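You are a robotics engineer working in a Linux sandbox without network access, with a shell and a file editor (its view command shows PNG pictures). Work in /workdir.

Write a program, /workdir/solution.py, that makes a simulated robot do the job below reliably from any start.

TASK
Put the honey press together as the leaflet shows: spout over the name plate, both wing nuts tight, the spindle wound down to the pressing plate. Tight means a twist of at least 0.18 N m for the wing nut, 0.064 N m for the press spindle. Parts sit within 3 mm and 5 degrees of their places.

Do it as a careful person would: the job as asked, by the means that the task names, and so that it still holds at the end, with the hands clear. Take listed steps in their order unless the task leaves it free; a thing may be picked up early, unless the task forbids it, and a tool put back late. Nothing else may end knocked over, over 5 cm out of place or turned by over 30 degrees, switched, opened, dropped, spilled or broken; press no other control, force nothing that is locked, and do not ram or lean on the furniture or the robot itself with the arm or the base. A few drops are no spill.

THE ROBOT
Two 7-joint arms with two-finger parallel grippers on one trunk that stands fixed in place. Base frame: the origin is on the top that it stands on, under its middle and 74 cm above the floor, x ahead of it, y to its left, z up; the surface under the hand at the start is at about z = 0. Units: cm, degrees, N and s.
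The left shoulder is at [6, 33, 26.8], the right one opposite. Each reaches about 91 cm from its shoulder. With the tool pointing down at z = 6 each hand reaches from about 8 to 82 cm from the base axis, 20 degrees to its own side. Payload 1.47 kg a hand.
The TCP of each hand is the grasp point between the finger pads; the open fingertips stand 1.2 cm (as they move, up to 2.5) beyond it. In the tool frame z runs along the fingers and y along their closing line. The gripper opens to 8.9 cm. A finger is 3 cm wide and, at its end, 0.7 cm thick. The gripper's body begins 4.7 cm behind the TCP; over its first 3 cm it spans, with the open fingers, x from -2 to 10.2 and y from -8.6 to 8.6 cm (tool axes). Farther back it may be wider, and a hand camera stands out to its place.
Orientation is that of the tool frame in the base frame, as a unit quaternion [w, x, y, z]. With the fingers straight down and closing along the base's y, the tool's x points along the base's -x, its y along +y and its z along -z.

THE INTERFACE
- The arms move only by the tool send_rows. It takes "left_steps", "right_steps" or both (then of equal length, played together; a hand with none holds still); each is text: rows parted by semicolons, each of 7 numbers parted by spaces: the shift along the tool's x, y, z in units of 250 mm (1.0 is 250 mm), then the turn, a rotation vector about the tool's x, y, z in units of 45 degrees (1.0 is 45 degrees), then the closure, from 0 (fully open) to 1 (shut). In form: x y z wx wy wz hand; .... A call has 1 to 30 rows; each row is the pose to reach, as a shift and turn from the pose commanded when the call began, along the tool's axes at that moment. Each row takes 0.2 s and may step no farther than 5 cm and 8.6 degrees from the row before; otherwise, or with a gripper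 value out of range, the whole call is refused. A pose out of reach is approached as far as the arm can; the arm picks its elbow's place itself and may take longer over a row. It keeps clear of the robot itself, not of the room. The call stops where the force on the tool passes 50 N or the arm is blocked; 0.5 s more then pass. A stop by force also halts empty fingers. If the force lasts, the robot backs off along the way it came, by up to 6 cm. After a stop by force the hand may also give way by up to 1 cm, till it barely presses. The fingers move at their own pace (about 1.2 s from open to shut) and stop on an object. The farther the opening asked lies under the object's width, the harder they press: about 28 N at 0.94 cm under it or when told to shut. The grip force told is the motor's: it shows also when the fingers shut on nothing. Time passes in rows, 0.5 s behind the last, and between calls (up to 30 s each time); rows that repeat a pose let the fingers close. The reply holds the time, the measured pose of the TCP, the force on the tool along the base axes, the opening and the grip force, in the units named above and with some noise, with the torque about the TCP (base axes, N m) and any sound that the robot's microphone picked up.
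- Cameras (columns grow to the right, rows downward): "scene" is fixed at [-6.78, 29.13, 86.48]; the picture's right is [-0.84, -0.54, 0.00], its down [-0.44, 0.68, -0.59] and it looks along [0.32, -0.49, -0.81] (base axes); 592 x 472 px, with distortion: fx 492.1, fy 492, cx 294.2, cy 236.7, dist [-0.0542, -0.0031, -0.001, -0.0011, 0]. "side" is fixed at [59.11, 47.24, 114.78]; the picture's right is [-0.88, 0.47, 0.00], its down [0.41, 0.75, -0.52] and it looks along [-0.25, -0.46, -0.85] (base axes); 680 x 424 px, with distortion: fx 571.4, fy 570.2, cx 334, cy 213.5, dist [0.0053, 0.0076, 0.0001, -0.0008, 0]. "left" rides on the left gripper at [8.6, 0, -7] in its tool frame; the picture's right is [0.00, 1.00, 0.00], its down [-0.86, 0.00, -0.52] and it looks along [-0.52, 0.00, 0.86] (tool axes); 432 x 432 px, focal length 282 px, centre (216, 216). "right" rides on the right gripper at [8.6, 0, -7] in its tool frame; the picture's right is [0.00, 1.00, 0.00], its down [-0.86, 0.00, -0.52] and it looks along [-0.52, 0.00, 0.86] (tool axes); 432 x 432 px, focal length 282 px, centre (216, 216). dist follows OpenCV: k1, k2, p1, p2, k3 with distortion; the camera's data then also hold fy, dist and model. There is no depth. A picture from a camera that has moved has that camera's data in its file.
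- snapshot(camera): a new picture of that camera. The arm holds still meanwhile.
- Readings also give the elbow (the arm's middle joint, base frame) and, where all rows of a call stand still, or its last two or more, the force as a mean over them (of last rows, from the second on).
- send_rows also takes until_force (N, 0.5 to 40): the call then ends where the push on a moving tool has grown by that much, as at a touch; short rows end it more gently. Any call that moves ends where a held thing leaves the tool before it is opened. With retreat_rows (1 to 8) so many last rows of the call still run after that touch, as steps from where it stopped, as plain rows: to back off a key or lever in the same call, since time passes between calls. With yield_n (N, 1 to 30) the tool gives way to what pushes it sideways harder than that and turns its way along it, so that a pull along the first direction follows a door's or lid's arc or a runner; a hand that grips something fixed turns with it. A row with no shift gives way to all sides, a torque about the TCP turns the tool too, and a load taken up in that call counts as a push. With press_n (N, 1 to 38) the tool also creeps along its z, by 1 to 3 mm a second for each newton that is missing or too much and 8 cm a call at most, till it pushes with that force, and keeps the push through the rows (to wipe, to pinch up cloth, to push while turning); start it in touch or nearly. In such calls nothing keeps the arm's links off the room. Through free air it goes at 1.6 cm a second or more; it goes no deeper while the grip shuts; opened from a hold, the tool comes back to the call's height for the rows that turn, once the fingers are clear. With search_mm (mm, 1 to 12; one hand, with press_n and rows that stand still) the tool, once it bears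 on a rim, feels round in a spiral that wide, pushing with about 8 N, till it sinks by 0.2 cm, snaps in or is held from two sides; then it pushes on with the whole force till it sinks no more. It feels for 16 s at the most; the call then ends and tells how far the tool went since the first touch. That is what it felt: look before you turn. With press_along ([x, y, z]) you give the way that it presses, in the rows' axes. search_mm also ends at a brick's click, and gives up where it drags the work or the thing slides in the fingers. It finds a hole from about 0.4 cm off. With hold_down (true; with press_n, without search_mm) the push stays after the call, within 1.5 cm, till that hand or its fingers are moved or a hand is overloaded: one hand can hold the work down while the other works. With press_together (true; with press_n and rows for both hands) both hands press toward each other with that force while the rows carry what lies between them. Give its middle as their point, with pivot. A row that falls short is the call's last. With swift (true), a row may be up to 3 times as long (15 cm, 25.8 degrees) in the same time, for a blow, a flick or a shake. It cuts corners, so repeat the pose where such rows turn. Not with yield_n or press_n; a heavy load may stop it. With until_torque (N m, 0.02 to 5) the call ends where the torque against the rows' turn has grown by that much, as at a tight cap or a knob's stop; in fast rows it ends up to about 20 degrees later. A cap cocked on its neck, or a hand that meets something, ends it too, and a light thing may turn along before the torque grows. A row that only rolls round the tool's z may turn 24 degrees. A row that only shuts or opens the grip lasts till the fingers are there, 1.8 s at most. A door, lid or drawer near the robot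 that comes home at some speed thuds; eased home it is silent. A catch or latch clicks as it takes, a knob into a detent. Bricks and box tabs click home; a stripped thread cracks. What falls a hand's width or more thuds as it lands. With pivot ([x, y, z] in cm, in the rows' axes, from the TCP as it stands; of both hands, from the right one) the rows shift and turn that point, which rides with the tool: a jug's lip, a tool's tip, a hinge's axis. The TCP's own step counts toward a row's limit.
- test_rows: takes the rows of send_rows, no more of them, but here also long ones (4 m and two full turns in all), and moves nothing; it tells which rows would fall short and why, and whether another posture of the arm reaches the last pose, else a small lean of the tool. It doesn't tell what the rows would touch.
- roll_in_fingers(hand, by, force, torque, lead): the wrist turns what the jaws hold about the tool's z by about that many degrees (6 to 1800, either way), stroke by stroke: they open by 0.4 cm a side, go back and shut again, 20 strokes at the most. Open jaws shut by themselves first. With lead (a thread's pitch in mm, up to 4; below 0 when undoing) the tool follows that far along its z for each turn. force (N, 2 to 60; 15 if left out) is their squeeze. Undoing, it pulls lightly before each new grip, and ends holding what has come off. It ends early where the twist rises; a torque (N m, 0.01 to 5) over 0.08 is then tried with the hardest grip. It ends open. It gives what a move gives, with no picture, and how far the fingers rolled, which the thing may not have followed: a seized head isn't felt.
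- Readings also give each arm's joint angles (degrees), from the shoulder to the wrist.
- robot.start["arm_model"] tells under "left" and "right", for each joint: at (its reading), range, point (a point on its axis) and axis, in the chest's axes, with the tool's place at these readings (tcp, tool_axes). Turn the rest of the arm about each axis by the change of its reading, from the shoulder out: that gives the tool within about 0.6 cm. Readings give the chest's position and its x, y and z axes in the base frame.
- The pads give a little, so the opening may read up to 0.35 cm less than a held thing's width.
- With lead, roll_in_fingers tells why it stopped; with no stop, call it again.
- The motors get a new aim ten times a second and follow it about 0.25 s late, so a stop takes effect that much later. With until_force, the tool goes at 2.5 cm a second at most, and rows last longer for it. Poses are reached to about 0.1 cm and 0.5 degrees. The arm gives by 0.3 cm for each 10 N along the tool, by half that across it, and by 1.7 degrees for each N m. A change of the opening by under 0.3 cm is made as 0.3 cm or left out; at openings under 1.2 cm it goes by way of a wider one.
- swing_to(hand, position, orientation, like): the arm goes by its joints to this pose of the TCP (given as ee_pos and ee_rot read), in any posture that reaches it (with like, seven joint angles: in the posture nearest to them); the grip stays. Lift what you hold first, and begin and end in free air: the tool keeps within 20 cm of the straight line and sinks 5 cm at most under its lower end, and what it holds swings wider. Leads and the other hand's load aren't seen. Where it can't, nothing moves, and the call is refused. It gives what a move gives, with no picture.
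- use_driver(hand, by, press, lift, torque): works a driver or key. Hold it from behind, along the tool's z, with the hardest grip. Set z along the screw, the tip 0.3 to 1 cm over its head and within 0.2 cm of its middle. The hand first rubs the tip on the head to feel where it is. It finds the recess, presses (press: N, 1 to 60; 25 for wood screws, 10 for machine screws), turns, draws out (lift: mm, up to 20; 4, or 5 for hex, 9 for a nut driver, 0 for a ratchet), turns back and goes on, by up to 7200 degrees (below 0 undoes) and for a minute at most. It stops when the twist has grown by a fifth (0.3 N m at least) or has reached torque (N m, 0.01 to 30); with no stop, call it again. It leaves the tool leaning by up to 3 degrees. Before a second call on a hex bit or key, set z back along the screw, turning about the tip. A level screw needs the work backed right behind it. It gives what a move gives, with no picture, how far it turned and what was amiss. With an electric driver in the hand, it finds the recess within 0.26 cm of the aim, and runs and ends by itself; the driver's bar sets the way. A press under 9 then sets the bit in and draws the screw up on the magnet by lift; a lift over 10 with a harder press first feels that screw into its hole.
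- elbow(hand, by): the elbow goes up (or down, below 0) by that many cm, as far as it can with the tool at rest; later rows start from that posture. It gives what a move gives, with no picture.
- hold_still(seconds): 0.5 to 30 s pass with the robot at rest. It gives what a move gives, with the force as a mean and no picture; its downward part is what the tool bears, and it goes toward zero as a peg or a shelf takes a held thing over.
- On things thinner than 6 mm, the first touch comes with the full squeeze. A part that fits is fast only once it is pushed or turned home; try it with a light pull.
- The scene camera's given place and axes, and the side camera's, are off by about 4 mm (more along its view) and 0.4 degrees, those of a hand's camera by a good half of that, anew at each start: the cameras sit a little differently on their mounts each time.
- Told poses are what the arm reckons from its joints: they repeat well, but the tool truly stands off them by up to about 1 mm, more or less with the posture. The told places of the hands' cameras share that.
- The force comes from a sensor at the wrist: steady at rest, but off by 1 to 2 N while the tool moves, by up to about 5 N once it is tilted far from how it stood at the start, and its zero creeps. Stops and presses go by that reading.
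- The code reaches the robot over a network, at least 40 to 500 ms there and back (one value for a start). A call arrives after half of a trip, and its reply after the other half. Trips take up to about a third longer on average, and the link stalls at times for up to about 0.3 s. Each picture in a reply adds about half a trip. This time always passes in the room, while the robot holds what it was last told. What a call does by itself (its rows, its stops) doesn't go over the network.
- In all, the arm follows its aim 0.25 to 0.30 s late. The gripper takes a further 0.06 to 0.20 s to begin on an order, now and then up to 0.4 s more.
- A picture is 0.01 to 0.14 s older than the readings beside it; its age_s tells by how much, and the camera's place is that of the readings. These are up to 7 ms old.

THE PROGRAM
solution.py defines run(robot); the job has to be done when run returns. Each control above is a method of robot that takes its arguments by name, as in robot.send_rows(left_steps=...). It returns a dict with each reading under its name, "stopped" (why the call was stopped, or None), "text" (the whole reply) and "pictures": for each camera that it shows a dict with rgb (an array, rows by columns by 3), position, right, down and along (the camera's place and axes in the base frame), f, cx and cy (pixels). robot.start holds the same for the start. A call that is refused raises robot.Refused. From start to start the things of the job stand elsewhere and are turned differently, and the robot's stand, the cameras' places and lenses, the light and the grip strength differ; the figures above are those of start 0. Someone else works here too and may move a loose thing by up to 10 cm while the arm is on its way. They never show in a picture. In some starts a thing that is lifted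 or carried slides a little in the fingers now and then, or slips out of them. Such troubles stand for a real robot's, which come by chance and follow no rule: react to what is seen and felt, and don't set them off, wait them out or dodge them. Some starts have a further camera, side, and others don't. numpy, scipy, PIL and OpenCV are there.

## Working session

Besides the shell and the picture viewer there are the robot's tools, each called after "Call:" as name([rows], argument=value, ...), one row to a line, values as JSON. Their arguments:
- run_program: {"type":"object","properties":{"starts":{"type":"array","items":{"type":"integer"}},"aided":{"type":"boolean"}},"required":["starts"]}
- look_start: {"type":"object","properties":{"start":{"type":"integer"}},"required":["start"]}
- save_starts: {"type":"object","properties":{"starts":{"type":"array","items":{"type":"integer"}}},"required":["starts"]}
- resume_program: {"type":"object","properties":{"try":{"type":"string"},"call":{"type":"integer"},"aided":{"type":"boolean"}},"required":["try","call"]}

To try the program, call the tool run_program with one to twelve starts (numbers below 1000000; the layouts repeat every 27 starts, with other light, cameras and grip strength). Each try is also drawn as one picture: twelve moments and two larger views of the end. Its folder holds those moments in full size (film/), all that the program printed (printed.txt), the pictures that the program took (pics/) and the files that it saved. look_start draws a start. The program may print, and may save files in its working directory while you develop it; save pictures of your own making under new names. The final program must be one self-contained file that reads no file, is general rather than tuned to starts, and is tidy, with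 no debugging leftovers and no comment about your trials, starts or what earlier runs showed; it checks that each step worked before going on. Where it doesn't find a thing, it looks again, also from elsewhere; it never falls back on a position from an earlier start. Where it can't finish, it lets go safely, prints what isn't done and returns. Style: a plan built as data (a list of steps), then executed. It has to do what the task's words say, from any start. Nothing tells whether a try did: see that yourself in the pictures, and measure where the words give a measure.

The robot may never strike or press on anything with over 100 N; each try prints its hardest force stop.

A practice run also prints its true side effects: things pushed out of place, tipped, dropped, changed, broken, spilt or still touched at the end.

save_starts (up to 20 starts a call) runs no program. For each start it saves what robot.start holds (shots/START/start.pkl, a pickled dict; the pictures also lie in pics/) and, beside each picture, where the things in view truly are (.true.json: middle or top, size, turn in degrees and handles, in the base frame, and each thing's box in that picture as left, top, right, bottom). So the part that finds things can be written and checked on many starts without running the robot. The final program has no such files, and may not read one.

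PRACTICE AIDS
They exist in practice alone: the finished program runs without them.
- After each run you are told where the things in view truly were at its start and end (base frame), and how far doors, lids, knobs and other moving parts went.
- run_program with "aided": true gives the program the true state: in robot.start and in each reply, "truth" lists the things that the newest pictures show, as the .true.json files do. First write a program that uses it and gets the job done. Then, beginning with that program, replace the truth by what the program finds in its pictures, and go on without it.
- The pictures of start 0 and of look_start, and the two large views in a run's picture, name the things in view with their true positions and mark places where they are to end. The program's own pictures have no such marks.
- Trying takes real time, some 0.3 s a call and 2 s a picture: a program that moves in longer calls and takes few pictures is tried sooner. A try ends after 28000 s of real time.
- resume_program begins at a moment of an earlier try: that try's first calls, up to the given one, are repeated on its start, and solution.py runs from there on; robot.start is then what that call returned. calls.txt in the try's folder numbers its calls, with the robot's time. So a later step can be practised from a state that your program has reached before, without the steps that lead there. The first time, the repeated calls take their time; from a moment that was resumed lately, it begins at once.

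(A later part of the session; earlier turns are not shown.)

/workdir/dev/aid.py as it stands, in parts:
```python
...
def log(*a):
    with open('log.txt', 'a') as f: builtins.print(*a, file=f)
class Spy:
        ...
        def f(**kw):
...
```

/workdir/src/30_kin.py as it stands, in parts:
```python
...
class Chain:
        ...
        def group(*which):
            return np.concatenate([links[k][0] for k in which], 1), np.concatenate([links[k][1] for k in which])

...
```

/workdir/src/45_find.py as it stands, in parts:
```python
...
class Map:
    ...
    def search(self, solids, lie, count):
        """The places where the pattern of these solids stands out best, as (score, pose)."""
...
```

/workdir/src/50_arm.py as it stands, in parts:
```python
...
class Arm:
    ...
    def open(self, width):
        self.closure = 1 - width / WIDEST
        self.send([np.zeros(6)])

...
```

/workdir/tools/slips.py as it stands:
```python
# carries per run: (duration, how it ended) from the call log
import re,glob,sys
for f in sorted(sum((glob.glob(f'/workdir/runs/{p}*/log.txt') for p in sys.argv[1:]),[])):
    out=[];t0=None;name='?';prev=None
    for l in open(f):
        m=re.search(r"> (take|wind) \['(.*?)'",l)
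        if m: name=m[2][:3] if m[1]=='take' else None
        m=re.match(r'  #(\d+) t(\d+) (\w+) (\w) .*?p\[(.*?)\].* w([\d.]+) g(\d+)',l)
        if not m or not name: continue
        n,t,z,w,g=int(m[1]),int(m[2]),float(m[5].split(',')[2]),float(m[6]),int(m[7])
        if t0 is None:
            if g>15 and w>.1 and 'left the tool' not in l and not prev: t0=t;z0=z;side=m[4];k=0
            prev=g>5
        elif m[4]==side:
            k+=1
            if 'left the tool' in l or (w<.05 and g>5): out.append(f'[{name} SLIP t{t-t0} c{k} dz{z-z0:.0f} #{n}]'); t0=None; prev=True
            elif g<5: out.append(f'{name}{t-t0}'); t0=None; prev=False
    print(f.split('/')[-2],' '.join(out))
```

```bash
cd /workdir; cat dev/aid.py | head -90; cat src/20_parts.py; ls runs/025_start122 | tail -8
```

```text
# ---- development helpers
import pickle, time, re
np.set_printoptions(precision=2, suppress=True, linewidth=170)
import builtins
def log(*a):
    with open('log.txt', 'a') as f: builtins.print(*a, file=f)
class Spy:
    """Logs calls and stores pictures with readings."""
    def __init__(s, robot):
        s._r = robot; s.start = robot.start; s.Refused = robot.Refused; s.n = 0; s.last = dict(robot.start); s.tag = ''; s.quiet = False; s.extra = {}
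    def __getattr__(s, fn):
        def f(**kw):
            try: r = getattr(s._r, fn)(**kw); s.n += 1
            except s.Refused as e:
                log('REFUSED after #%d' % s.n, fn, str(e)[:90], {k: np.round(v, 1) if isinstance(v, list) else str(v)[:60] for k, v in kw.items()}, s.last.get(kw.get('hand', 'right') + '_joint angles')); raise
            s.last.update({k: v for k, v in r.items() if k != 'pictures'})
            if fn == 'snapshot':
                pickle.dump({'pic': r['pictures'][kw['camera']], 'tag': s.tag, 'cam': kw['camera'], 'extra': s.extra, 'reply': {k: v for k, v in s.last.items() if k not in ('pictures', 'arm_model')}}, open('s%04d_%s.pkl' % (s.n, s.tag), 'wb'))
                return r
            side = kw.get('hand') or ('left' if 'left_steps' in kw else 'right')
            odd = [l for l in r['text'].split('\n') if l and not re.match(r'(time|left_|right_|chest|stops so far|hardest press|(left|right) joints allow)', l)]
            opts = {k: v for k, v in kw.items() if 'steps' not in k and k not in ('position', 'orientation', 'like', 'hand')}
            if 'time' in r and (not s.quiet or odd or r['stopped']):
                log('  #%d t%.0f %s %s %s p%s F%s T%s w%.2f g%.0f' % (s.n, r['time'], fn, side[0], opts or '', r[side + '_ee_pos'], r[side + '_force'], r[side + '_ft_torque'], r[side + '_gripper_width'], r[side + '_grasp_force']),
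                      ('dq %.1f' % np.abs(np.array(kw['like']) - r[side + '_joint angles']).max()) if 'like' in kw else '', ('STOP ' + str(r['stopped'])[:75]) if r['stopped'] else '', ' | '.join(l for l in odd if l != r['stopped']), ('q%s' % r[side + '_joint angles']) if odd or fn == 'swing_to' else '')
            return r
        return f
NAMES = {'drip pan': 'pan', 'comb basket': 'basket', 'pressing plate': 'plate', 'cross bar': 'bar', 'wing nut': 'nut', 'press spindle': 'spindle', 'spindle rest': 'rest', 'honey press frame': 'frame', 'honey press leaflet': 'leaflet'}
def true_pose(t):
    k = NAMES[t['name']]; c = t['centre']; yaw = t['yaw']
    if k == 'frame': return standing(c[0], c[1], 0, yaw + 90)
    if k == 'leaflet': return standing(c[0], c[1], 0, yaw + 90)
    if k == 'pan': return standing(c[0], c[1], c[2] - 1.5, yaw - 90) @ shift(-1.5)
    return standing(*c, yaw) @ turn('x', t['tilt']) @ shift(z=-t['size'][2] / 2)
def true_world(things):
    W = {}
    for t in things:
        if t['name'] in NAMES: W.setdefault(NAMES[t['name']], []).append(true_pose(t))
    return W

# ---------------------------------------------------------------------------- the parts
# Each part has its origin in the middle of its underside, with z up as it ends up in the press.
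# The frame's name plate faces its -x; the pan's spout lies along its x.

POST = 7.8            # from the middle of the frame to each post
BASE_TOP = 1.8
SHOULDER = 13.5       # where the cross bar rests on the posts
STUD_TOP = 16.0
PAN_FLOOR = 0.4
COMB_TOP = 5.2
BAR_TOP = 1.6
BUSH_TOP = 2.4
PLATE_TOP = 4.8
SPINDLE_TOP = 9.2
KNOB_BOTTOM = 7.6
WING = [(0.8, 0.18), (1.7, 0.65), (2.0, 1.9), (1.73, 2.18), (1.25, 2.18), (0.8, 1.3)]
KNOB = [(2.46 * math.cos(a), 2.46 * math.sin(a)) for lobe in range(0, 360, 60) for a in np.radians([lobe - 7, lobe + 7])]

SHAPES = {
    'frame': [box((-6.69, 6.69), (-9.95, 9.95), (0.65, 1.63), colour='red'),
              tube(6.47, (BASE_TOP, 2.28), 6.06, foot=False)]
    + [tube(radius, span, at=shift(y=y)) for y in (-POST, POST)
       for radius, span in ((0.72, (BASE_TOP, SHOULDER)), (0.37, (SHOULDER, 15.92)))],
    'pan': [tube(5.82, (0, 3), 5.53, colour='grey', foot=False), tube(4.73, (PAN_FLOOR, 1.08), 4.52, foot=False),
            tube(0.55, (5.8, 8.8), at=shift(z=1.0) @ turn('y', 90))],
    'basket': [tube(4.3, (0, 8), 4.04, colour='yellow', foot=False), tube(4.04, (0, 5.25), foot=False)],
    'plate': [tube(3.93, (0, 0.7), colour='grey', foot=False), tube(1.1, (0.7, 4.78))],
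    'bar': [box((-9.69, 9.69), (-1.49, 1.49), (0, 1.57), colour='red'), tube(1.37, (BAR_TOP, BUSH_TOP), 0.76)]
    + [tube(0.44, (1.56, 1.58), at=shift(x), foot=False) for x in (-POST, POST)],
    'nut': [tube(0.89, (0, 1.2), 0.42, colour='amber')]
    + [Solid((-0.16, 0.16), WING, at=turn('z', a) @ turn('x', 90), colour='amber') for a in (0, 180)],
    'spindle': [Solid((KNOB_BOTTOM, 9.1), KNOB, colour='black'), tube(0.57, (0.85, KNOB_BOTTOM), colour='grey'),
                tube(0.4, (0, 0.85))],
    'rest': [box((-7, 7), (-2.2, 2.2), (0, 0.77), colour='wood'), tube(1.7, (0.8, 4), 0.63)]
    + [tube(0.25, (0.8, 1.7), at=shift(x)) for x in (-5, 5)],
    'leaflet': [Solid((-21, 21), [(-9.6, 0), (9.6, 0), (8.75, 26.2)], at=turn('x', 90), colour='other')],
}


@dataclass
class Lie:
    """A way for a thing to lie about: its pose, the angle through which that is turned in a search (0 if
    it is round), and how far it may stray from that pose along and about its own axes."""
    at: np.ndarray
    period: float
    leeway: tuple = (0.8, 0.8, 0.05, 0.3, 0.3, 5)


LIES = {
    'frame': [Lie(shift(), 180)],
    'leaflet': [Lie(turn('z', -30), 60, (2, 2, 0.05, 0.1, 0.5, 4))],
    'rest': [Lie(shift(), 180)],
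    'basket': [Lie(shift(), 0)],
    'pan': [Lie(shift(), 0)],
    'plate': [Lie(shift(), 0)],
    'bar': [Lie(shift(), 180)]
    + [Lie(turn('z', a) @ shift(0, 0.8, 1.5) @ turn('x', 90), 180, (0.8, 0.05, 0.8, 0.3, 5, 0.3)) for a in (0, 180)],
    'spindle': [Lie(shift(z=0.8), 60, (0.8, 0.8, 0.2, 2, 2, 15))]
    + [Lie(shift(0, 5, 0.45) @ turn('x', 73) @ turn('z', roll), 360, (0.8, 0.4, 0.8, 5, 8, 12)) for roll in (0, 30)],
    'nut': [Lie(shift(z=0.6), 180, (0.5, 0.5, 0.6, 2, 2, 15)),
            Lie(shift(0, 1.1, 1.1) @ turn('x', 90), 360, (0.5, 0.5, 0.5, 4, 15, 8))],
}

s0964_inspect.pkl
s0970_reach_round.pkl
s0973_reach_round.pkl
s1076_inspect.pkl
s1081_inspect.pkl
s1086_inspect.pkl
s1091_inspect.pkl
solution.py
```

```bash
cd /workdir && cat tools/lg.sh; grep -n "below\|in hand\|sits \|> put_on\|> insert\|inspected" runs/025_start122/log.txt | cut -c1-220 | head -70
```

```text
#!/bin/bash
# condensed log: run, width, further lines to leave out
grep -v '^  #' /workdir/runs/$1/log.txt | grep -v "^>\|^!!!\|    found\|    corner\|    mount\|    press\|    below\|sits .* False${3:+\\|$3}" | sed 's/sups \[\([0-9.]*\)[^]]*\]/sup \1/; s/^    //; s/  */ /g; s/\[ /[/g; s/ \]/]/g' | cut -c1-${2:-150}
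75:    inspected nut 1 [ 41.46 -37.43   0.95] h-45.0 l90.4 r1 sup 0.50 n159 err[0.07 0.   0.05] dh1.0
88:    inspected nut 2 [ 42.76 -18.36   0.9 ] h-76.6 l89.6 r18 sup 0.58 n160 err[ 0.08 -0.01 -0.  ] dh0.4
105:    inspected spindle [ 42.28 -26.51   0.78] h3.7 l0.7 sup 0.44 n97 err[-0.02  0.09 -0.02] dh-89.3
108:>>> sits ['pan']
120:    inspected pan [21.99  6.55  0.06] h-58.8 l0.2 sup 0.56 n642 err[ 0.06 -0.04  0.06] dh0.2
121:    sits pan False
139:>>> put_on []
142:    in hand pan [21.97  6.63 20.33] h-59.9 l0.3 sups [0.43 0.43 0.32 0.43 0.19 0.22 0.44 0.28 0.34 0.15 0.22] n216 d [ 0.02 -0.05  0.1  -0.21  0.21 -0.06] err[ 0.04  0.05 -0.07] dh-0.9
147:    in hand pan [ 28.08 -25.55  20.39] h-179.4 l0.3 sups [0.47 0.46 0.39 0.46 0.16 0.25 0.46 0.29 0.47 0.2  0.19] n224 d [-0.01 -0.08  0.13 -0.32  0.25 -0.37] err[-0.02 -0.08 -0.11] dh-0.4
152:    in hand pan [ 28.12 -25.5    2.87] h179.9 l0.3 sups [0.46 0.46 0.46 0.46 0.15 0.11 0.46 0.31 0.21 0.18 0.19] n260 d [ 0.02 -0.05  0.11 -0.32  0.11 -0.08] err[ 0.02  0.   -0.03] dh-0.1
155:>>>> insert [False]
160:>>> sits ['pan']
172:    inspected pan [ 28.17 -25.6    1.87] h-178.7 l0.1 sup 0.61 n611 err[ 0.07 -0.02  0.07] dh0.3
174:    sits pan True
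175:>>> sits ['basket']
188:    inspected basket [ 12.63 -19.26   0.01] h0.0 l0.0 sup 0.57 n301 err[ 0.03 -0.06  0.01] dh40.0
189:    sits basket False
210:>>> put_on []
213:    in hand basket [ 12.6  -19.24  20.38] h-0.4 l0.2 sups [0.54 0.54 0.4  0.54 0.12 0.14 0.54 0.21 0.21 0.15 0.21] n390 d [-0.   -0.04  0.04 -0.35  0.04  0.  ] err[ 0.    0.06 -0.02] dh39.6
219:    in hand basket [ 28.32 -25.57  20.36] h-29.9 l0.4 sups [0.52 0.52 0.38 0.51 0.11 0.17 0.35 0.17 0.18 0.11 0.2 ] n396 d [ 0.   -0.03  0.04 -0.33  0.02  0.  ] err[ 0.02  0.03 -0.04] dh39.1
221:    below pan [ 28.15 -25.57   1.83] h-178.9 l0.1 sup 0.58 n220 d[ 0.    0.    0.   -0.   -0.   -0.06] err[0.05 0.01 0.03] dh0.1
226:    in hand basket [ 28.17 -25.57   3.46] h-29.9 l0.2 sups [0.57 0.57 0.41 0.57 0.13 0.15 0.39 0.23 0.2  0.15 0.19] n394 d [ 0.   -0.04  0.04 -0.39  0.    0.  ] err[-0.03  0.03 -0.04] dh39.1
228:    below pan [ 28.13 -25.6    1.81] h-179.0 l0.0 sup 0.62 n258 d[-0.01 -0.01  0.01  0.    0.02  0.  ] err[ 0.03 -0.03  0.01] dh0.0
232:>>>> insert [False]
237:>>> sits ['basket']
248:    inspected basket [ 28.26 -25.64   2.26] h-30.1 l0.2 sup 0.57 n346 err[ 0.06 -0.04  0.06] dh38.9
250:    sits basket True
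251:>>> sits ['plate']
262:    inspected plate [ 35.84 -47.97   0.05] h-0.0 l0.1 sup 0.57 n224 err[ 0.04 -0.07  0.05] dh-18.0
263:    sits plate False
281:>>> put_on []
284:    in hand plate [ 35.86 -47.94  20.73] h0.1 l1.0 sups [0.52 0.52 0.51 0.52 0.52 0.53 0.51 0.51 0.53 0.5  0.52] n140 d [0.   0.02 0.01 1.14 0.19 0.  ] err[ 0.06 -0.04  0.03] dh-17.9
289:    in hand plate [ 28.26 -25.63  20.63] h90.2 l2.1 sups [0.5  0.5  0.5  0.5  0.5  0.5  0.5  0.5  0.5  0.5  0.47] n141 d [ 0.01 -0.05  0.06 -0.91 -0.39 -0.  ] err[-0.   -0.02 -0.07] dh-17.8
291:    below basket [ 28.23 -25.61   2.21] h-30.1 l0.1 sup 0.55 n97 d[-0.02 -0.01 -0.   -0.   -0.    0.  ] err[ 0.03 -0.01  0.01] dh38.9
295:    in hand plate [ 28.23 -25.6   10.7 ] h90.2 l0.3 sups [0.43 0.43 0.43 0.43 0.35 0.47 0.44 0.43 0.43 0.34 0.44] n145 d [ 0.02 -0.05  0.06 -0.99 -0.56 -0.03] err[ 0.06  0.01 -0.1 ] dh-17.8
297:    below basket [ 28.25 -25.58   2.22] h-30.1 l0.1 sup 0.53 n107 d[-0.02  0.    0.01  0.   -0.01 -0.  ] err[0.05 0.02 0.02] dh38.9
301:>>>> insert [False]
306:>>> sits ['plate']
318:    inspected plate [ 28.37 -25.58   7.4 ] h90.2 l0.2 sup 0.46 n181 err[0.07 0.02 0.  ] dh-17.8
320:    sits plate False
338:>>> put_on []
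341:    in hand plate [ 28.24 -25.58  20.7 ] h90.3 l1.6 sups [0.48 0.48 0.48 0.48 0.48 0.46 0.47 0.47 0.45 0.47 0.4 ] n140 d [-0.06 -0.14  0.02 -1.59  0.8   0.  ] err[-0.06  0.02 -0.  ] dh-17.7
346:    in hand plate [ 28.23 -25.68  20.64] h-30.1 l2.4 sups [0.54 0.54 0.5  0.54 0.51 0.54 0.53 0.49 0.53 0.46 0.53] n137 d [-0.03 -0.07  0.08  0.76  0.12 -0.01] err[-0.09 -0.16 -0.06] dh-18.1
348:    below basket [ 28.24 -25.62   2.21] h-30.1 l0.1 sup 0.59 n97 d[-0.02 -0.01 -0.    0.   -0.    0.  ] err[ 0.04 -0.02  0.01] dh38.9
354:    in hand plate [ 28.24 -25.64  10.73] h-29.9 l0.2 sups [0.49 0.46 0.46 0.46 0.4  0.5  0.45 0.45 0.45 0.38 0.48] n144 d [-0.04 -0.07  0.07  0.77  0.09  0.  ] err[ 0.03 -0.08 -0.07] dh-17.9
356:    below basket [ 28.23 -25.62   2.23] h-30.1 l0.1 sup 0.56 n106 d[-0.03 -0.    0.    0.01 -0.   -0.  ] err[ 0.03 -0.02  0.03] dh38.9
358:>>>> insert [False]
363:>>> sits ['plate']
375:    inspected plate [ 28.35 -25.61   7.4 ] h-29.9 l0.1 sup 0.53 n179 err[ 0.05 -0.01 -0.  ] dh-17.9
377:    sits plate False
395:>>> put_on []
398:    in hand plate [ 28.27 -25.64  20.67] h-29.8 l0.4 sups [0.59 0.59 0.59 0.59 0.53 0.59 0.59 0.59 0.59 0.54 0.59] n150 d [-0.03  0.06  0.05 -0.02  0.27 -0.01] err[-0.03 -0.04 -0.13] dh-17.8
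403:    in hand plate [ 28.36 -25.65  20.72] h-29.8 l0.3 sups [0.59 0.59 0.59 0.59 0.54 0.58 0.58 0.58 0.58 0.53 0.58] n153 d [-0.03  0.06  0.04 -0.09  0.27 -0.01] err[ 0.05 -0.09 -0.08] dh-17.8
405:    below basket [ 28.26 -25.6    2.22] h-30.2 l0.0 sup 0.66 n71 d[-0.01  0.01  0.    0.   -0.   -0.  ] err[0.06 0.   0.02] dh38.8
411:    in hand plate [ 28.28 -25.53  10.72] h-29.8 l0.3 sups [0.57 0.58 0.57 0.58 0.37 0.57 0.58 0.57 0.57 0.53 0.57] n149 d [-0.02  0.07  0.06  0.07  0.25 -0.01] err[-0.02 -0.03 -0.08] dh-17.8
413:    below basket [ 28.25 -25.62   2.21] h-30.3 l0.1 sup 0.53 n105 d[-0.    0.01  0.   -0.01  0.   -0.  ] err[ 0.05 -0.02  0.01] dh38.7
415:>>>> insert [False]
420:>>> sits ['plate']
432:    inspected plate [ 28.33 -25.61   7.42] h-30.1 l0.1 sup 0.50 n181 err[ 0.03 -0.01  0.02] dh-17.1
434:    sits plate True
435:>>> sits ['bar']
447:    inspected bar [39.83 -2.17  0.06] h82.9 l0.1 sup 0.64 n437 err[ 0.03 -0.07  0.06] dh-0.1
448:    sits bar False
466:>>> put_on []
469:    in hand bar [39.78 -2.19 20.78] h83.1 l0.1 sups [0.62 0.62 0.62 0.62 0.62 0.62 0.62 0.62 0.62 0.62 0.62] n290 d [-0.05 -0.01  0.1  -0.05 -0.2  -0.04] err[-0.02  0.01 -0.02] dh0.1
474:    in hand bar [ 28.09 -25.6   20.84] h90.2 l0.1 sups [0.59 0.59 0.59 0.59 0.32 0.59 0.59 0.59 0.59 0.57 0.59] n290 d [-0.03 -0.01  0.11 -0.11 -0.24 -0.06] err[-0.01 -0.1  -0.06] dh0.2
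480:    in hand bar [ 28.1  -25.51  16.5 ] h90.1 l0.2 sups [0.6  0.61 0.61 0.61 0.25 0.6  0.61 0.61 0.61 0.31 0.61] n291 d [-0.04 -0.01  0.1  -0.07 -0.22 -0.08] err[-0.   -0.01 -0.1 ] dh0.1
483:>>>> insert [False]
488:>>> sits ['bar']
499:    inspected bar [ 28.16 -25.53  13.53] h90.1 l0.2 sup 0.60 n357 err[ 0.06 -0.13  0.03] dh0.1
```

```bash
cd /workdir && cat > tools/offs.py <<'EOF'
"""Offsets of seated parts from the frame's axis, as the program saw them (inspect vs press fit)."""
import sys, glob, re, numpy as np
np.set_printoptions(precision=2, suppress=True, linewidth=170)
def vec(s): return np.array([float(v) for v in re.search(r'\[([^\]]*)\]', s).group(1).split()])
R = {}
for p in sys.argv[1:]:
  for d in sorted(glob.glob('/workdir/runs/%s_*' % p)):
    L = open(d + '/log.txt').read().split('\n'); out = []
    for i, l in enumerate(L):
        m = re.match(r'    sits (pan|basket|plate|bar) (True|False)', l)
        if m and L[i-1].startswith('    press') and L[i-2].startswith('    inspected'):
            part, frame = vec(L[i-2]), vec(L[i-1])
            e = re.search(r'err(\[[^\]]*\])', L[i-2]); f = re.search(r'err(\[[^\]]*\])', L[i-1])
            off = (part - frame)[:2]
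            true = off - (vec(e.group(1)) - vec(f.group(1)))[:2] if e and f else off * np.nan
            out.append('%s %s%s%s' % (m.group(1)[:2], off, true, '' if m.group(2) == 'True' else 'X'))
            R.setdefault(m.group(1), []).append(np.r_[off, true])
    print(d.split('/')[-1][4:], ' '.join(out))
for k, v in R.items():
    v = np.array(v); print(k, 'mean', np.nanmean(v, 0), 'sd', np.nanstd(v, 0), 'radii', np.sort(np.hypot(v[:, 0], v[:, 1]))[-8:])
EOF
python3 tools/offs.py 024 025 | sed 's/\[ /[/g; s/  */ /g'
```

```text
start20 pa [0.07 0.02][0.1 0.05] ba [0.19 0.06][0.2 0.1] pl [0.21 0.07][0.2 0.1] ba [0.09 0.02][0.1 -0. ]
start21 pa [-0.08 -0.02][-0.1 -0.03] ba [-0.05 0.04][-0. 0.1] pl [-0.02 0.04][-0. -0.] ba [0.04 0.02][0.1 -0. ]
start22 pa [-0.09 -0.08][-0.1 -0.1] ba [-0.08 -0.06][-0.1 -0.1] pl [-0.03 -0.01][-0. 0.] ba [0.05 0.04][0. 0.1]
start23 pa [0.09 -0.06][0.09 -0.05] ba [0.15 -0.08][0.1 -0.1] pl [0.13 -0.01][0.1 -0. ] ba [0.02 0.07][-0. 0.1]
start24 pa [0.13 0.04][0.1 0.02] ba [0.09 0.03][0.1 0.1] pl [0.16 0.06][0.2 0.1] ba [0.02 0.02][-0. -0.]
start25 pa [0.12 -0.05][0.1 -0.1] ba [0.17 -0.12][0.2 -0.1] pl [0.25 -0.15][0.3 -0.1]X pl [0.28 -0.09][0.3 -0.1]X pl [0.3 -0.12][0.3 -0.1]X pl [0.31 -0.15][0.3 -0.1]X pl [0.24 -0.14][0.3 -0.1] ba [0.04 -0.03][0.1 0. ]
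start26 pa [0.06 -0.02][0.1 0.02] ba [0.11 -0.01][0.1 0. ] pl [0.15 -0.04][0.2 0. ] ba [0.04 0.01][0.1 0. ]
start54 pa [0.01 -0.01][-0. 0.03] ba [0.06 -0.02][0.1 -0. ] pl [0.03 -0.05][0. -0.1] ba [0.05 0.06][-0. 0.1]
start56 pa [-0.01 -0.07][0. -0.1] ba [0.05 -0.08][-0. -0.1] pl [0.09 -0.1 ][0.1 -0.1] ba [-0.05 0.01][0. -0.]
start60 pa [0.03 -0.03][-0. -0.03] ba [0.05 -0.06][-0. -0.1] pl [0.15 -0.01][0.2 0. ] ba [0.07 0.04][0.1 0.1]
start66 pa [0.08 0.04][0.1 0.08] ba [0.03 0.05][0. 0.] pl [0.05 0.09][0. 0.1] ba [0.06 0.04][0. 0.1]
start70 pa [0.05 0.02][0.1 -0. ] ba [-0.01 0.03][-0. 0.1] pl [0.05 0.04][0.1 -0. ] ba [0.06 0.07][0.1 0.1]
start111 pa [-0.08 -0.09][-0.1 -0.02] ba [-0.04 -0.15][0. -0.1] pl [0. -0.14][0. -0.1] ba [0.08 -0.05][0.1 -0. ]
start112 pa [0.13 -0.03][0.1 -0.07] ba [0.25 0.06][0.2 0.1] pl [0.28 0.18][0.3 0.2]X pl [0.32 0.11][0.4 0.1]X pl [0.27 0.16][0.3 0.2]X pl [0.27 0.13][0.3 0.2]X pl [0.24 0.19][0.3 0.2]X pl [0.25 0.18][0.3 0.2]X pl [0.3 0.14][0.3 0.2]X pl [0.01 -0.15][0. -0.1] ba [0. 0.01][0. 0.1]
start113 pa [0.09 0. ][0.1 0. ] ba [0.09 0. ][0.1 0. ] pl [0.14 0.03][0.1 -0. ] ba [0.05 -0.01][0.1 -0. ]
start114 pa [0.08 -0.03][0.1 0. ] ba [0.08 -0.06][0.1 -0. ] pl [0.07 -0.02][0.1 0. ] ba [0.01 0.03][-0. -0.]
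start115 pa [0.01 -0.08][-0.01 -0.06] ba [0.11 -0.07][0.1 -0.1] pl [0.17 -0.02][0.2 0. ] ba [0.05 0.08][0.1 0.1]
start117 pa [-0.01 0. ][0. 0.05] ba [-0.05 -0.02][-0.1 0. ] pl [0.01 0.01][-0. -0.] ba [-0.01 0.02][-0. -0.]
start118 pa [0.01 -0.14][0. -0.13] ba [0.09 -0.15][0.1 -0.2] pl [0.15 -0.18][0.1 -0.2] ba [0.09 -0.03][0.1 -0. ]
start121 pa [-0.01 -0.06][0. -0.07] ba [0.02 -0.12][-0. -0.1] pl [0. -0.09][0. -0.1] ba [0.07 -0.02][0.1 0. ]
start122 pa [0.09 -0.07][0.1 -0.08] ba [0.17 -0.09][0.2 -0.1] pl [0.29 -0.07][0.3 -0.1]X pl [0.26 -0.09][0.3 -0.1]X pl [0.26 -0.07][0.3 -0.1] ba [0.06 0. ][0.1 0.1]
start126 pa [-0.08 -0.1 ][-0.1 -0.13] ba [-0.09 -0.06][-0.1 -0. ] pl [-0.05 0.03][-0.1 -0. ] ba [0.03 0. ][0. 0.]
start127 pa [-0.11 -0.04][-0.1 -0.03] ba [-0.09 -0.05][-0.1 -0. ] pl [-0.09 -0.04][-0.1 0. ] ba [0.07 0.02][0.1 0.1]
start130 pa [0.11 0.02][0.1 -0. ] ba [0.13 0.18][0.1 0.2] pl [0.17 0.25][0.2 0.3]X pl [0.2 0.26][0.2 0.3]X pl [0.18 0.15][0.2 0.2] ba [-0.03 0.06][-0. 0.1]
pan mean [0.03 -0.03 0.03 -0.03] sd [0.07 0.05 0.08 0.06] radii [0.12 0.12 0.12 0.13 0.13 0.13 0.14 0.14]
basket mean [0.06 -0.03 0.05 -0.02] sd [0.09 0.08 0.1 0.09] radii [0.16 0.17 0.17 0.19 0.2 0.21 0.22 0.26]
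plate mean [0.16 0.01 0.17 0.02] sd [0.12 0.12 0.13 0.13] radii [0.31 0.31 0.32 0.33 0.33 0.33 0.34 0.34]
bar mean [0.04 0.02 0.05 0.05] sd [0.04 0.03 0.05 0.05] radii [0.07 0.08 0.08 0.09 0.09 0.09 0.09 0.09]
```

```bash
cd /workdir && python3 tools/slips.py 025 | cut -c1-200; for r in 118 115; do echo == $r; grep -n -B14 -A3 "in the way" runs/025_start$r/log.txt | cut -c1-210 | head -24; done
```

```text
025_start111 nut11 pan33 bas9 bas28 [pla SLIP t8 c5 dz22 #370] pla28 [bar SLIP t3 c2 dz16 #489] [bar SLIP t3 c2 dz16 #554] bar25 nut11 nut31 nut9 nut8 nut11 nut11 nut11 nut8 nut11 nut9 nut11 nut12 nut
025_start112 nut13 pan32 bas29 pla31 pla28 pla29 pla28 pla30 pla28 [pla SLIP t4 c2 dz13 #570] bar82 nut11 nut36 nut10 nut13 nut15 nut11 nut12 nut13 nut12 nut9 nut13 nut13 nut12 nut12 nut38 nut10 nut33
025_start113 nut12 pan28 bas26 pla27 bar24 nut28 nut12 nut8 nut10 nut8 nut11 nut11 nut12 nut8 nut12 nut13 nut13 nut31 nut12 nut26 nut8 nut11 nut10 nut9 nut8 nut11 nut11 nut9 nut8 nut9 nut11 nut12 nut2
025_start114 nut12 pan32 bas31 pla29 bar29 nut12 nut33 nut10 nut12 nut8 nut8 nut12 nut12 nut10 nut11 nut12 nut9 nut10 nut10 nut27 nut32 nut10 nut12 nut9 nut11 nut10 nut12 nut11 nut12 nut12 nut12 nut11
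025_start115 pan37 bas10 bas38 bas28 pla31 bar26 nut13 nut29 nut13 nut10 nut13 nut12 nut12 nut9 nut11 nut11 nut12 nut13 nut13 nut29 nut32 nut8 nut11 nut13 nut12 nut10 nut12 nut12 nut12 nut12 nut9 nut1
025_start117 nut12 pan26 bas28 pla30 bar25 nut11 nut31 nut9 nut11 nut11 nut11 nut11 nut11 nut12 nut9 nut11 nut11 nut12 nut12 nut28 nut28 nut9 nut10 nut11 nut10 nut11 nut11 nut11 nut10 nut12 nut12 nut1
025_start118 pan31 bas25 pla36 bar24 nut11 nut10 nut28 nut13 nut11 nut11 nut12 nut11 nut12 nut11 nut10 nut11 nut11 nut10 nut29 nut11 nut10 nut24 nut7 nut11 nut12 nut10 nut10 nut11 nut11 nut11 nut8 nut
025_start121 nut11 nut21 pan28 bas29 pla30 bar24 nut11 nut30 nut14 nut12 nut8 nut8 nut10 nut11 nut11 nut11 nut11 nut12 nut11 nut27 nut13 nut28 nut7 nut10 nut11 nut11 nut11 nut12 nut11 nut12 nut12 nut8
025_start122 pan28 bas30 pla29 pla29 pla25 bar25 nut10 nut32 nut9 nut11 nut8 nut11 nut11 nut12 nut11 nut11 nut11 nut10 nut11 nut11 nut25 nut10 nut11 nut32 nut12 nut11 nut12 nut11 nut8 nut12 nut11 nut8
025_start126 nut13 pan37 bas28 pla32 bar29 nut29 nut13 nut12 nut11 nut9 nut12 nut11 nut12 nut11 nut12 nut9 nut12 nut32 nut11 nut31 nut9 nut9 nut12 nut12 nut11 nut12 nut12 nut9 nut11 nut12 nut11 nut12 
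025_start127 nut13 pan29 bas30 pla27 bar25 nut25 nut11 nut9 nut9 nut11 nut12 nut10 nut10 nut11 nut11 nut8 nut12 nut11 nut24 nut25 nut9 nut11 nut9 nut11 nut9 nut12 nut8 nut12 nut9 nut11 nut11 nut9 nut2
025_start130 nut10 pan25 bas25 pla27 pla28 pla26 bar23 nut10 nut26 nut12 nut11 nut12 nut8 nut11 nut10 nut11 nut11 nut10 nut12 nut11 nut21 nut10 nut29 nut11 nut11 nut11 nut12 nut12 nut10 nut9 nut11 nut
== 118
116->>> take ['nut 2']
117-  #87 t163 send_rows r  p[18.45, -25.99, 22.17] F[-0.3, 0.2, -0.4] T[-0.03, -0.04, -0.01] w2.48 g0    
118-  #88 t165 swing_to r  p[36.27, -5.05, 39.27] F[-1.7, -1.2, 0.4] T[0.01, -0.06, -0.11] w2.48 g0 dq 1.4   q[45.9, -47.6, 4.8, 156.7, 81.6, 5.1, -16.3]
119-  #89 t168 swing_to r  p[16.16, -27.2, 23.77] F[0.3, 0.7, -0.6] T[-0.14, 0.03, -0.03] w2.48 g0 dq 0.2   q[55.1, -18.3, 13.6, 147.7, 164.1, -79.4, -29.0]
120-  #90 t169 send_rows r  p[16.19, -27.17, 23.83] F[0.3, 0.9, -0.7] T[-0.17, 0.03, -0.03] w2.48 g0    
121-  #91 t170 hold_still r {'seconds': 0.5} p[16.19, -27.17, 23.83] F[0.4, 1.1, -0.7] T[-0.2, 0.04, -0.04] w2.48 g0    
122-    refit nut 2 [ 16.94 -27.92   0.88] h-91.8 l90.0 r-1 sup 0.67 n55 d[ 0.01 -0.   -0.02  0.    0.12 -0.  ] err[-0.06 -0.08 -0.02] dh0.2
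123-  #93 t178 send_rows r {'until_force': 6} p[16.19, -27.32, 5.67] F[0.9, 0.9, -1.0] T[-0.2, 0.09, -0.08] w2.48 g0    
124-  #94 t179 hold_still r {'seconds': 0.5} p[16.19, -27.3, 5.7] F[0.8, 0.8, -0.8] T[-0.18, 0.08, -0.06] w2.48 g0    
125-    refit nut 2 [ 16.99 -27.88   0.88] h-91.7 l90.0 r-1 sup 0.64 n87 d[-0.04  0.   -0.05 -0.01  0.12 -0.  ] err[-0.01 -0.04 -0.02] dh0.3
126-  #96 t180 send_rows r {'until_force': 6} p[16.22, -27.29, 5.69] F[0.9, 0.9, -1.1] T[-0.21, 0.09, -0.08] w2.48 g0    
127-  #97 t181 send_rows r  p[16.27, -27.26, 5.77] F[0.4, 0.9, -1.1] T[-0.2, 0.03, -0.04] w2.48 g0    
128-  #98 t182 send_rows r  p[16.21, -27.22, 5.71] F[0.7, 0.6, -0.6] T[-0.15, 0.08, -0.06] w2.48 g0    
129-  #99 t183 send_rows r {'until_force': 6} p[16.22, -27.17, 5.51] F[0.7, 1.2, -0.4] T[-0.18, 0.07, -0.06] w2.48 g0   right hand out of reach, approached as far as the arm can: row 1 (row 1: the arm would mee
130:!!! take: something is in the way of the right hand
131:!! run_errand: something is in the way of the right hand
132->> recover []
133->>> clear_hands []
134-  #100 t185 hold_still r {'seconds': 1.5} p[16.22, -27.17, 5.53] F[0.8, 1.0, -0.5] T[-0.17, 0.08, -0.07] w2.48 g0    
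== 115
254-  #215 t374 send_rows r  p[16.95, -19.51, 6.44] F[0.3, 0.0, 0.5] T[0.16, 0.15, -0.07] w8.47 g27    
255-  #216 t376 hold_still r {'seconds': 0.5} p[16.95, -19.51, 6.44] F[0.1, -0.8, 1.1] T[0.15, -0.04, -0.02] w8.47 g28    
256->>> put_on []
257-  #217 t379 send_rows r  p[16.97, -19.6, 26.91] F[0.6, -0.7, -3.6] T[0.13, 0.08, -0.05] w8.47 g28    
258-  #218 t380 hold_still r {'seconds': 0.5} p[16.95, -19.52, 26.93] F[0.5, -0.8, -3.4] T[0.15, 0.06, -0.04] w8.47 g28    
259-    in hand basket [ 16.8  -19.63  20.49] h-0.1 l0.2 sups [0.56 0.56 0.42 0.56 0.11 0.2  0.56 0.25 0.22 0.14 0.22] n372 d [ 0.05  0.07 -0.02  0.4  -0.29 -0.  ] err[ 0.   -0.03 -0.01] dh86.9
260-  #220 t382 send_rows r  p[33.2, -15.38, 26.82] F[0.3, -0.6, -2.6] T[0.17, 0.02, -0.04] w8.47 g28    
261-  #221 t384 send_rows r  p[33.14, -15.39, 26.82] F[0.2, -0.9, -2.9] T[0.19, 0.02, -0.02] w8.47 g28    
262->>>> line_up [30]
263-  #222 t385 hold_still r {'seconds': 0.5} p[33.14, -15.39, 26.82] F[0.3, -0.9, -2.8] T[0.19, 0.02, -0.03] w8.47 g28    
264-    in hand basket [ 33.05 -15.58  20.38] h29.7 l0.2 sups [0.56 0.56 0.43 0.56 0.12 0.18 0.56 0.26 0.21 0.17 0.22] n373 d [ 0.04  0.06 -0.02  0.37 -0.24 -0.  ] err[ 0.05  0.02 -0.02] dh86.7
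265-    press [ 33.04 -15.44   0.04] h-0.1 l0.1 sup 0.55 n383 d[ 0.01  0.02  0.04  0.1   0.05 -0.01] err[0.04 0.06 0.04] dh-0.1
266-    below pan [ 33.05 -15.52   1.85] h178.2 l0.1 sup 0.58 n237 d[ 0.   -0.    0.01  0.   -0.   -0.02] err[0.05 0.03 0.05] dh0.2
267-  #224 t393 send_rows r {'until_force': 6} p[33.11, -15.28, 11.5] F[0.5, -0.6, -2.9] T[0.13, 0.07, -0.03] w8.47 g28  STOP stopped in row 16 (right hand): the force on the tool changed by as much as  q[0.6, 
268:!!!! line_up: something is in the way of the right hand
269:!!! put_on: something is in the way of the right hand
270:!! run_errand: something is in the way of the right hand
271->> recover []
272->>> clear_hands []
273-  #225 t395 hold_still r {'seconds': 1.5} p[33.11, -15.28, 11.5] F[0.4, -0.6, -2.8] T[0.14, 0.05, -0.02] w8.47 g28    
```

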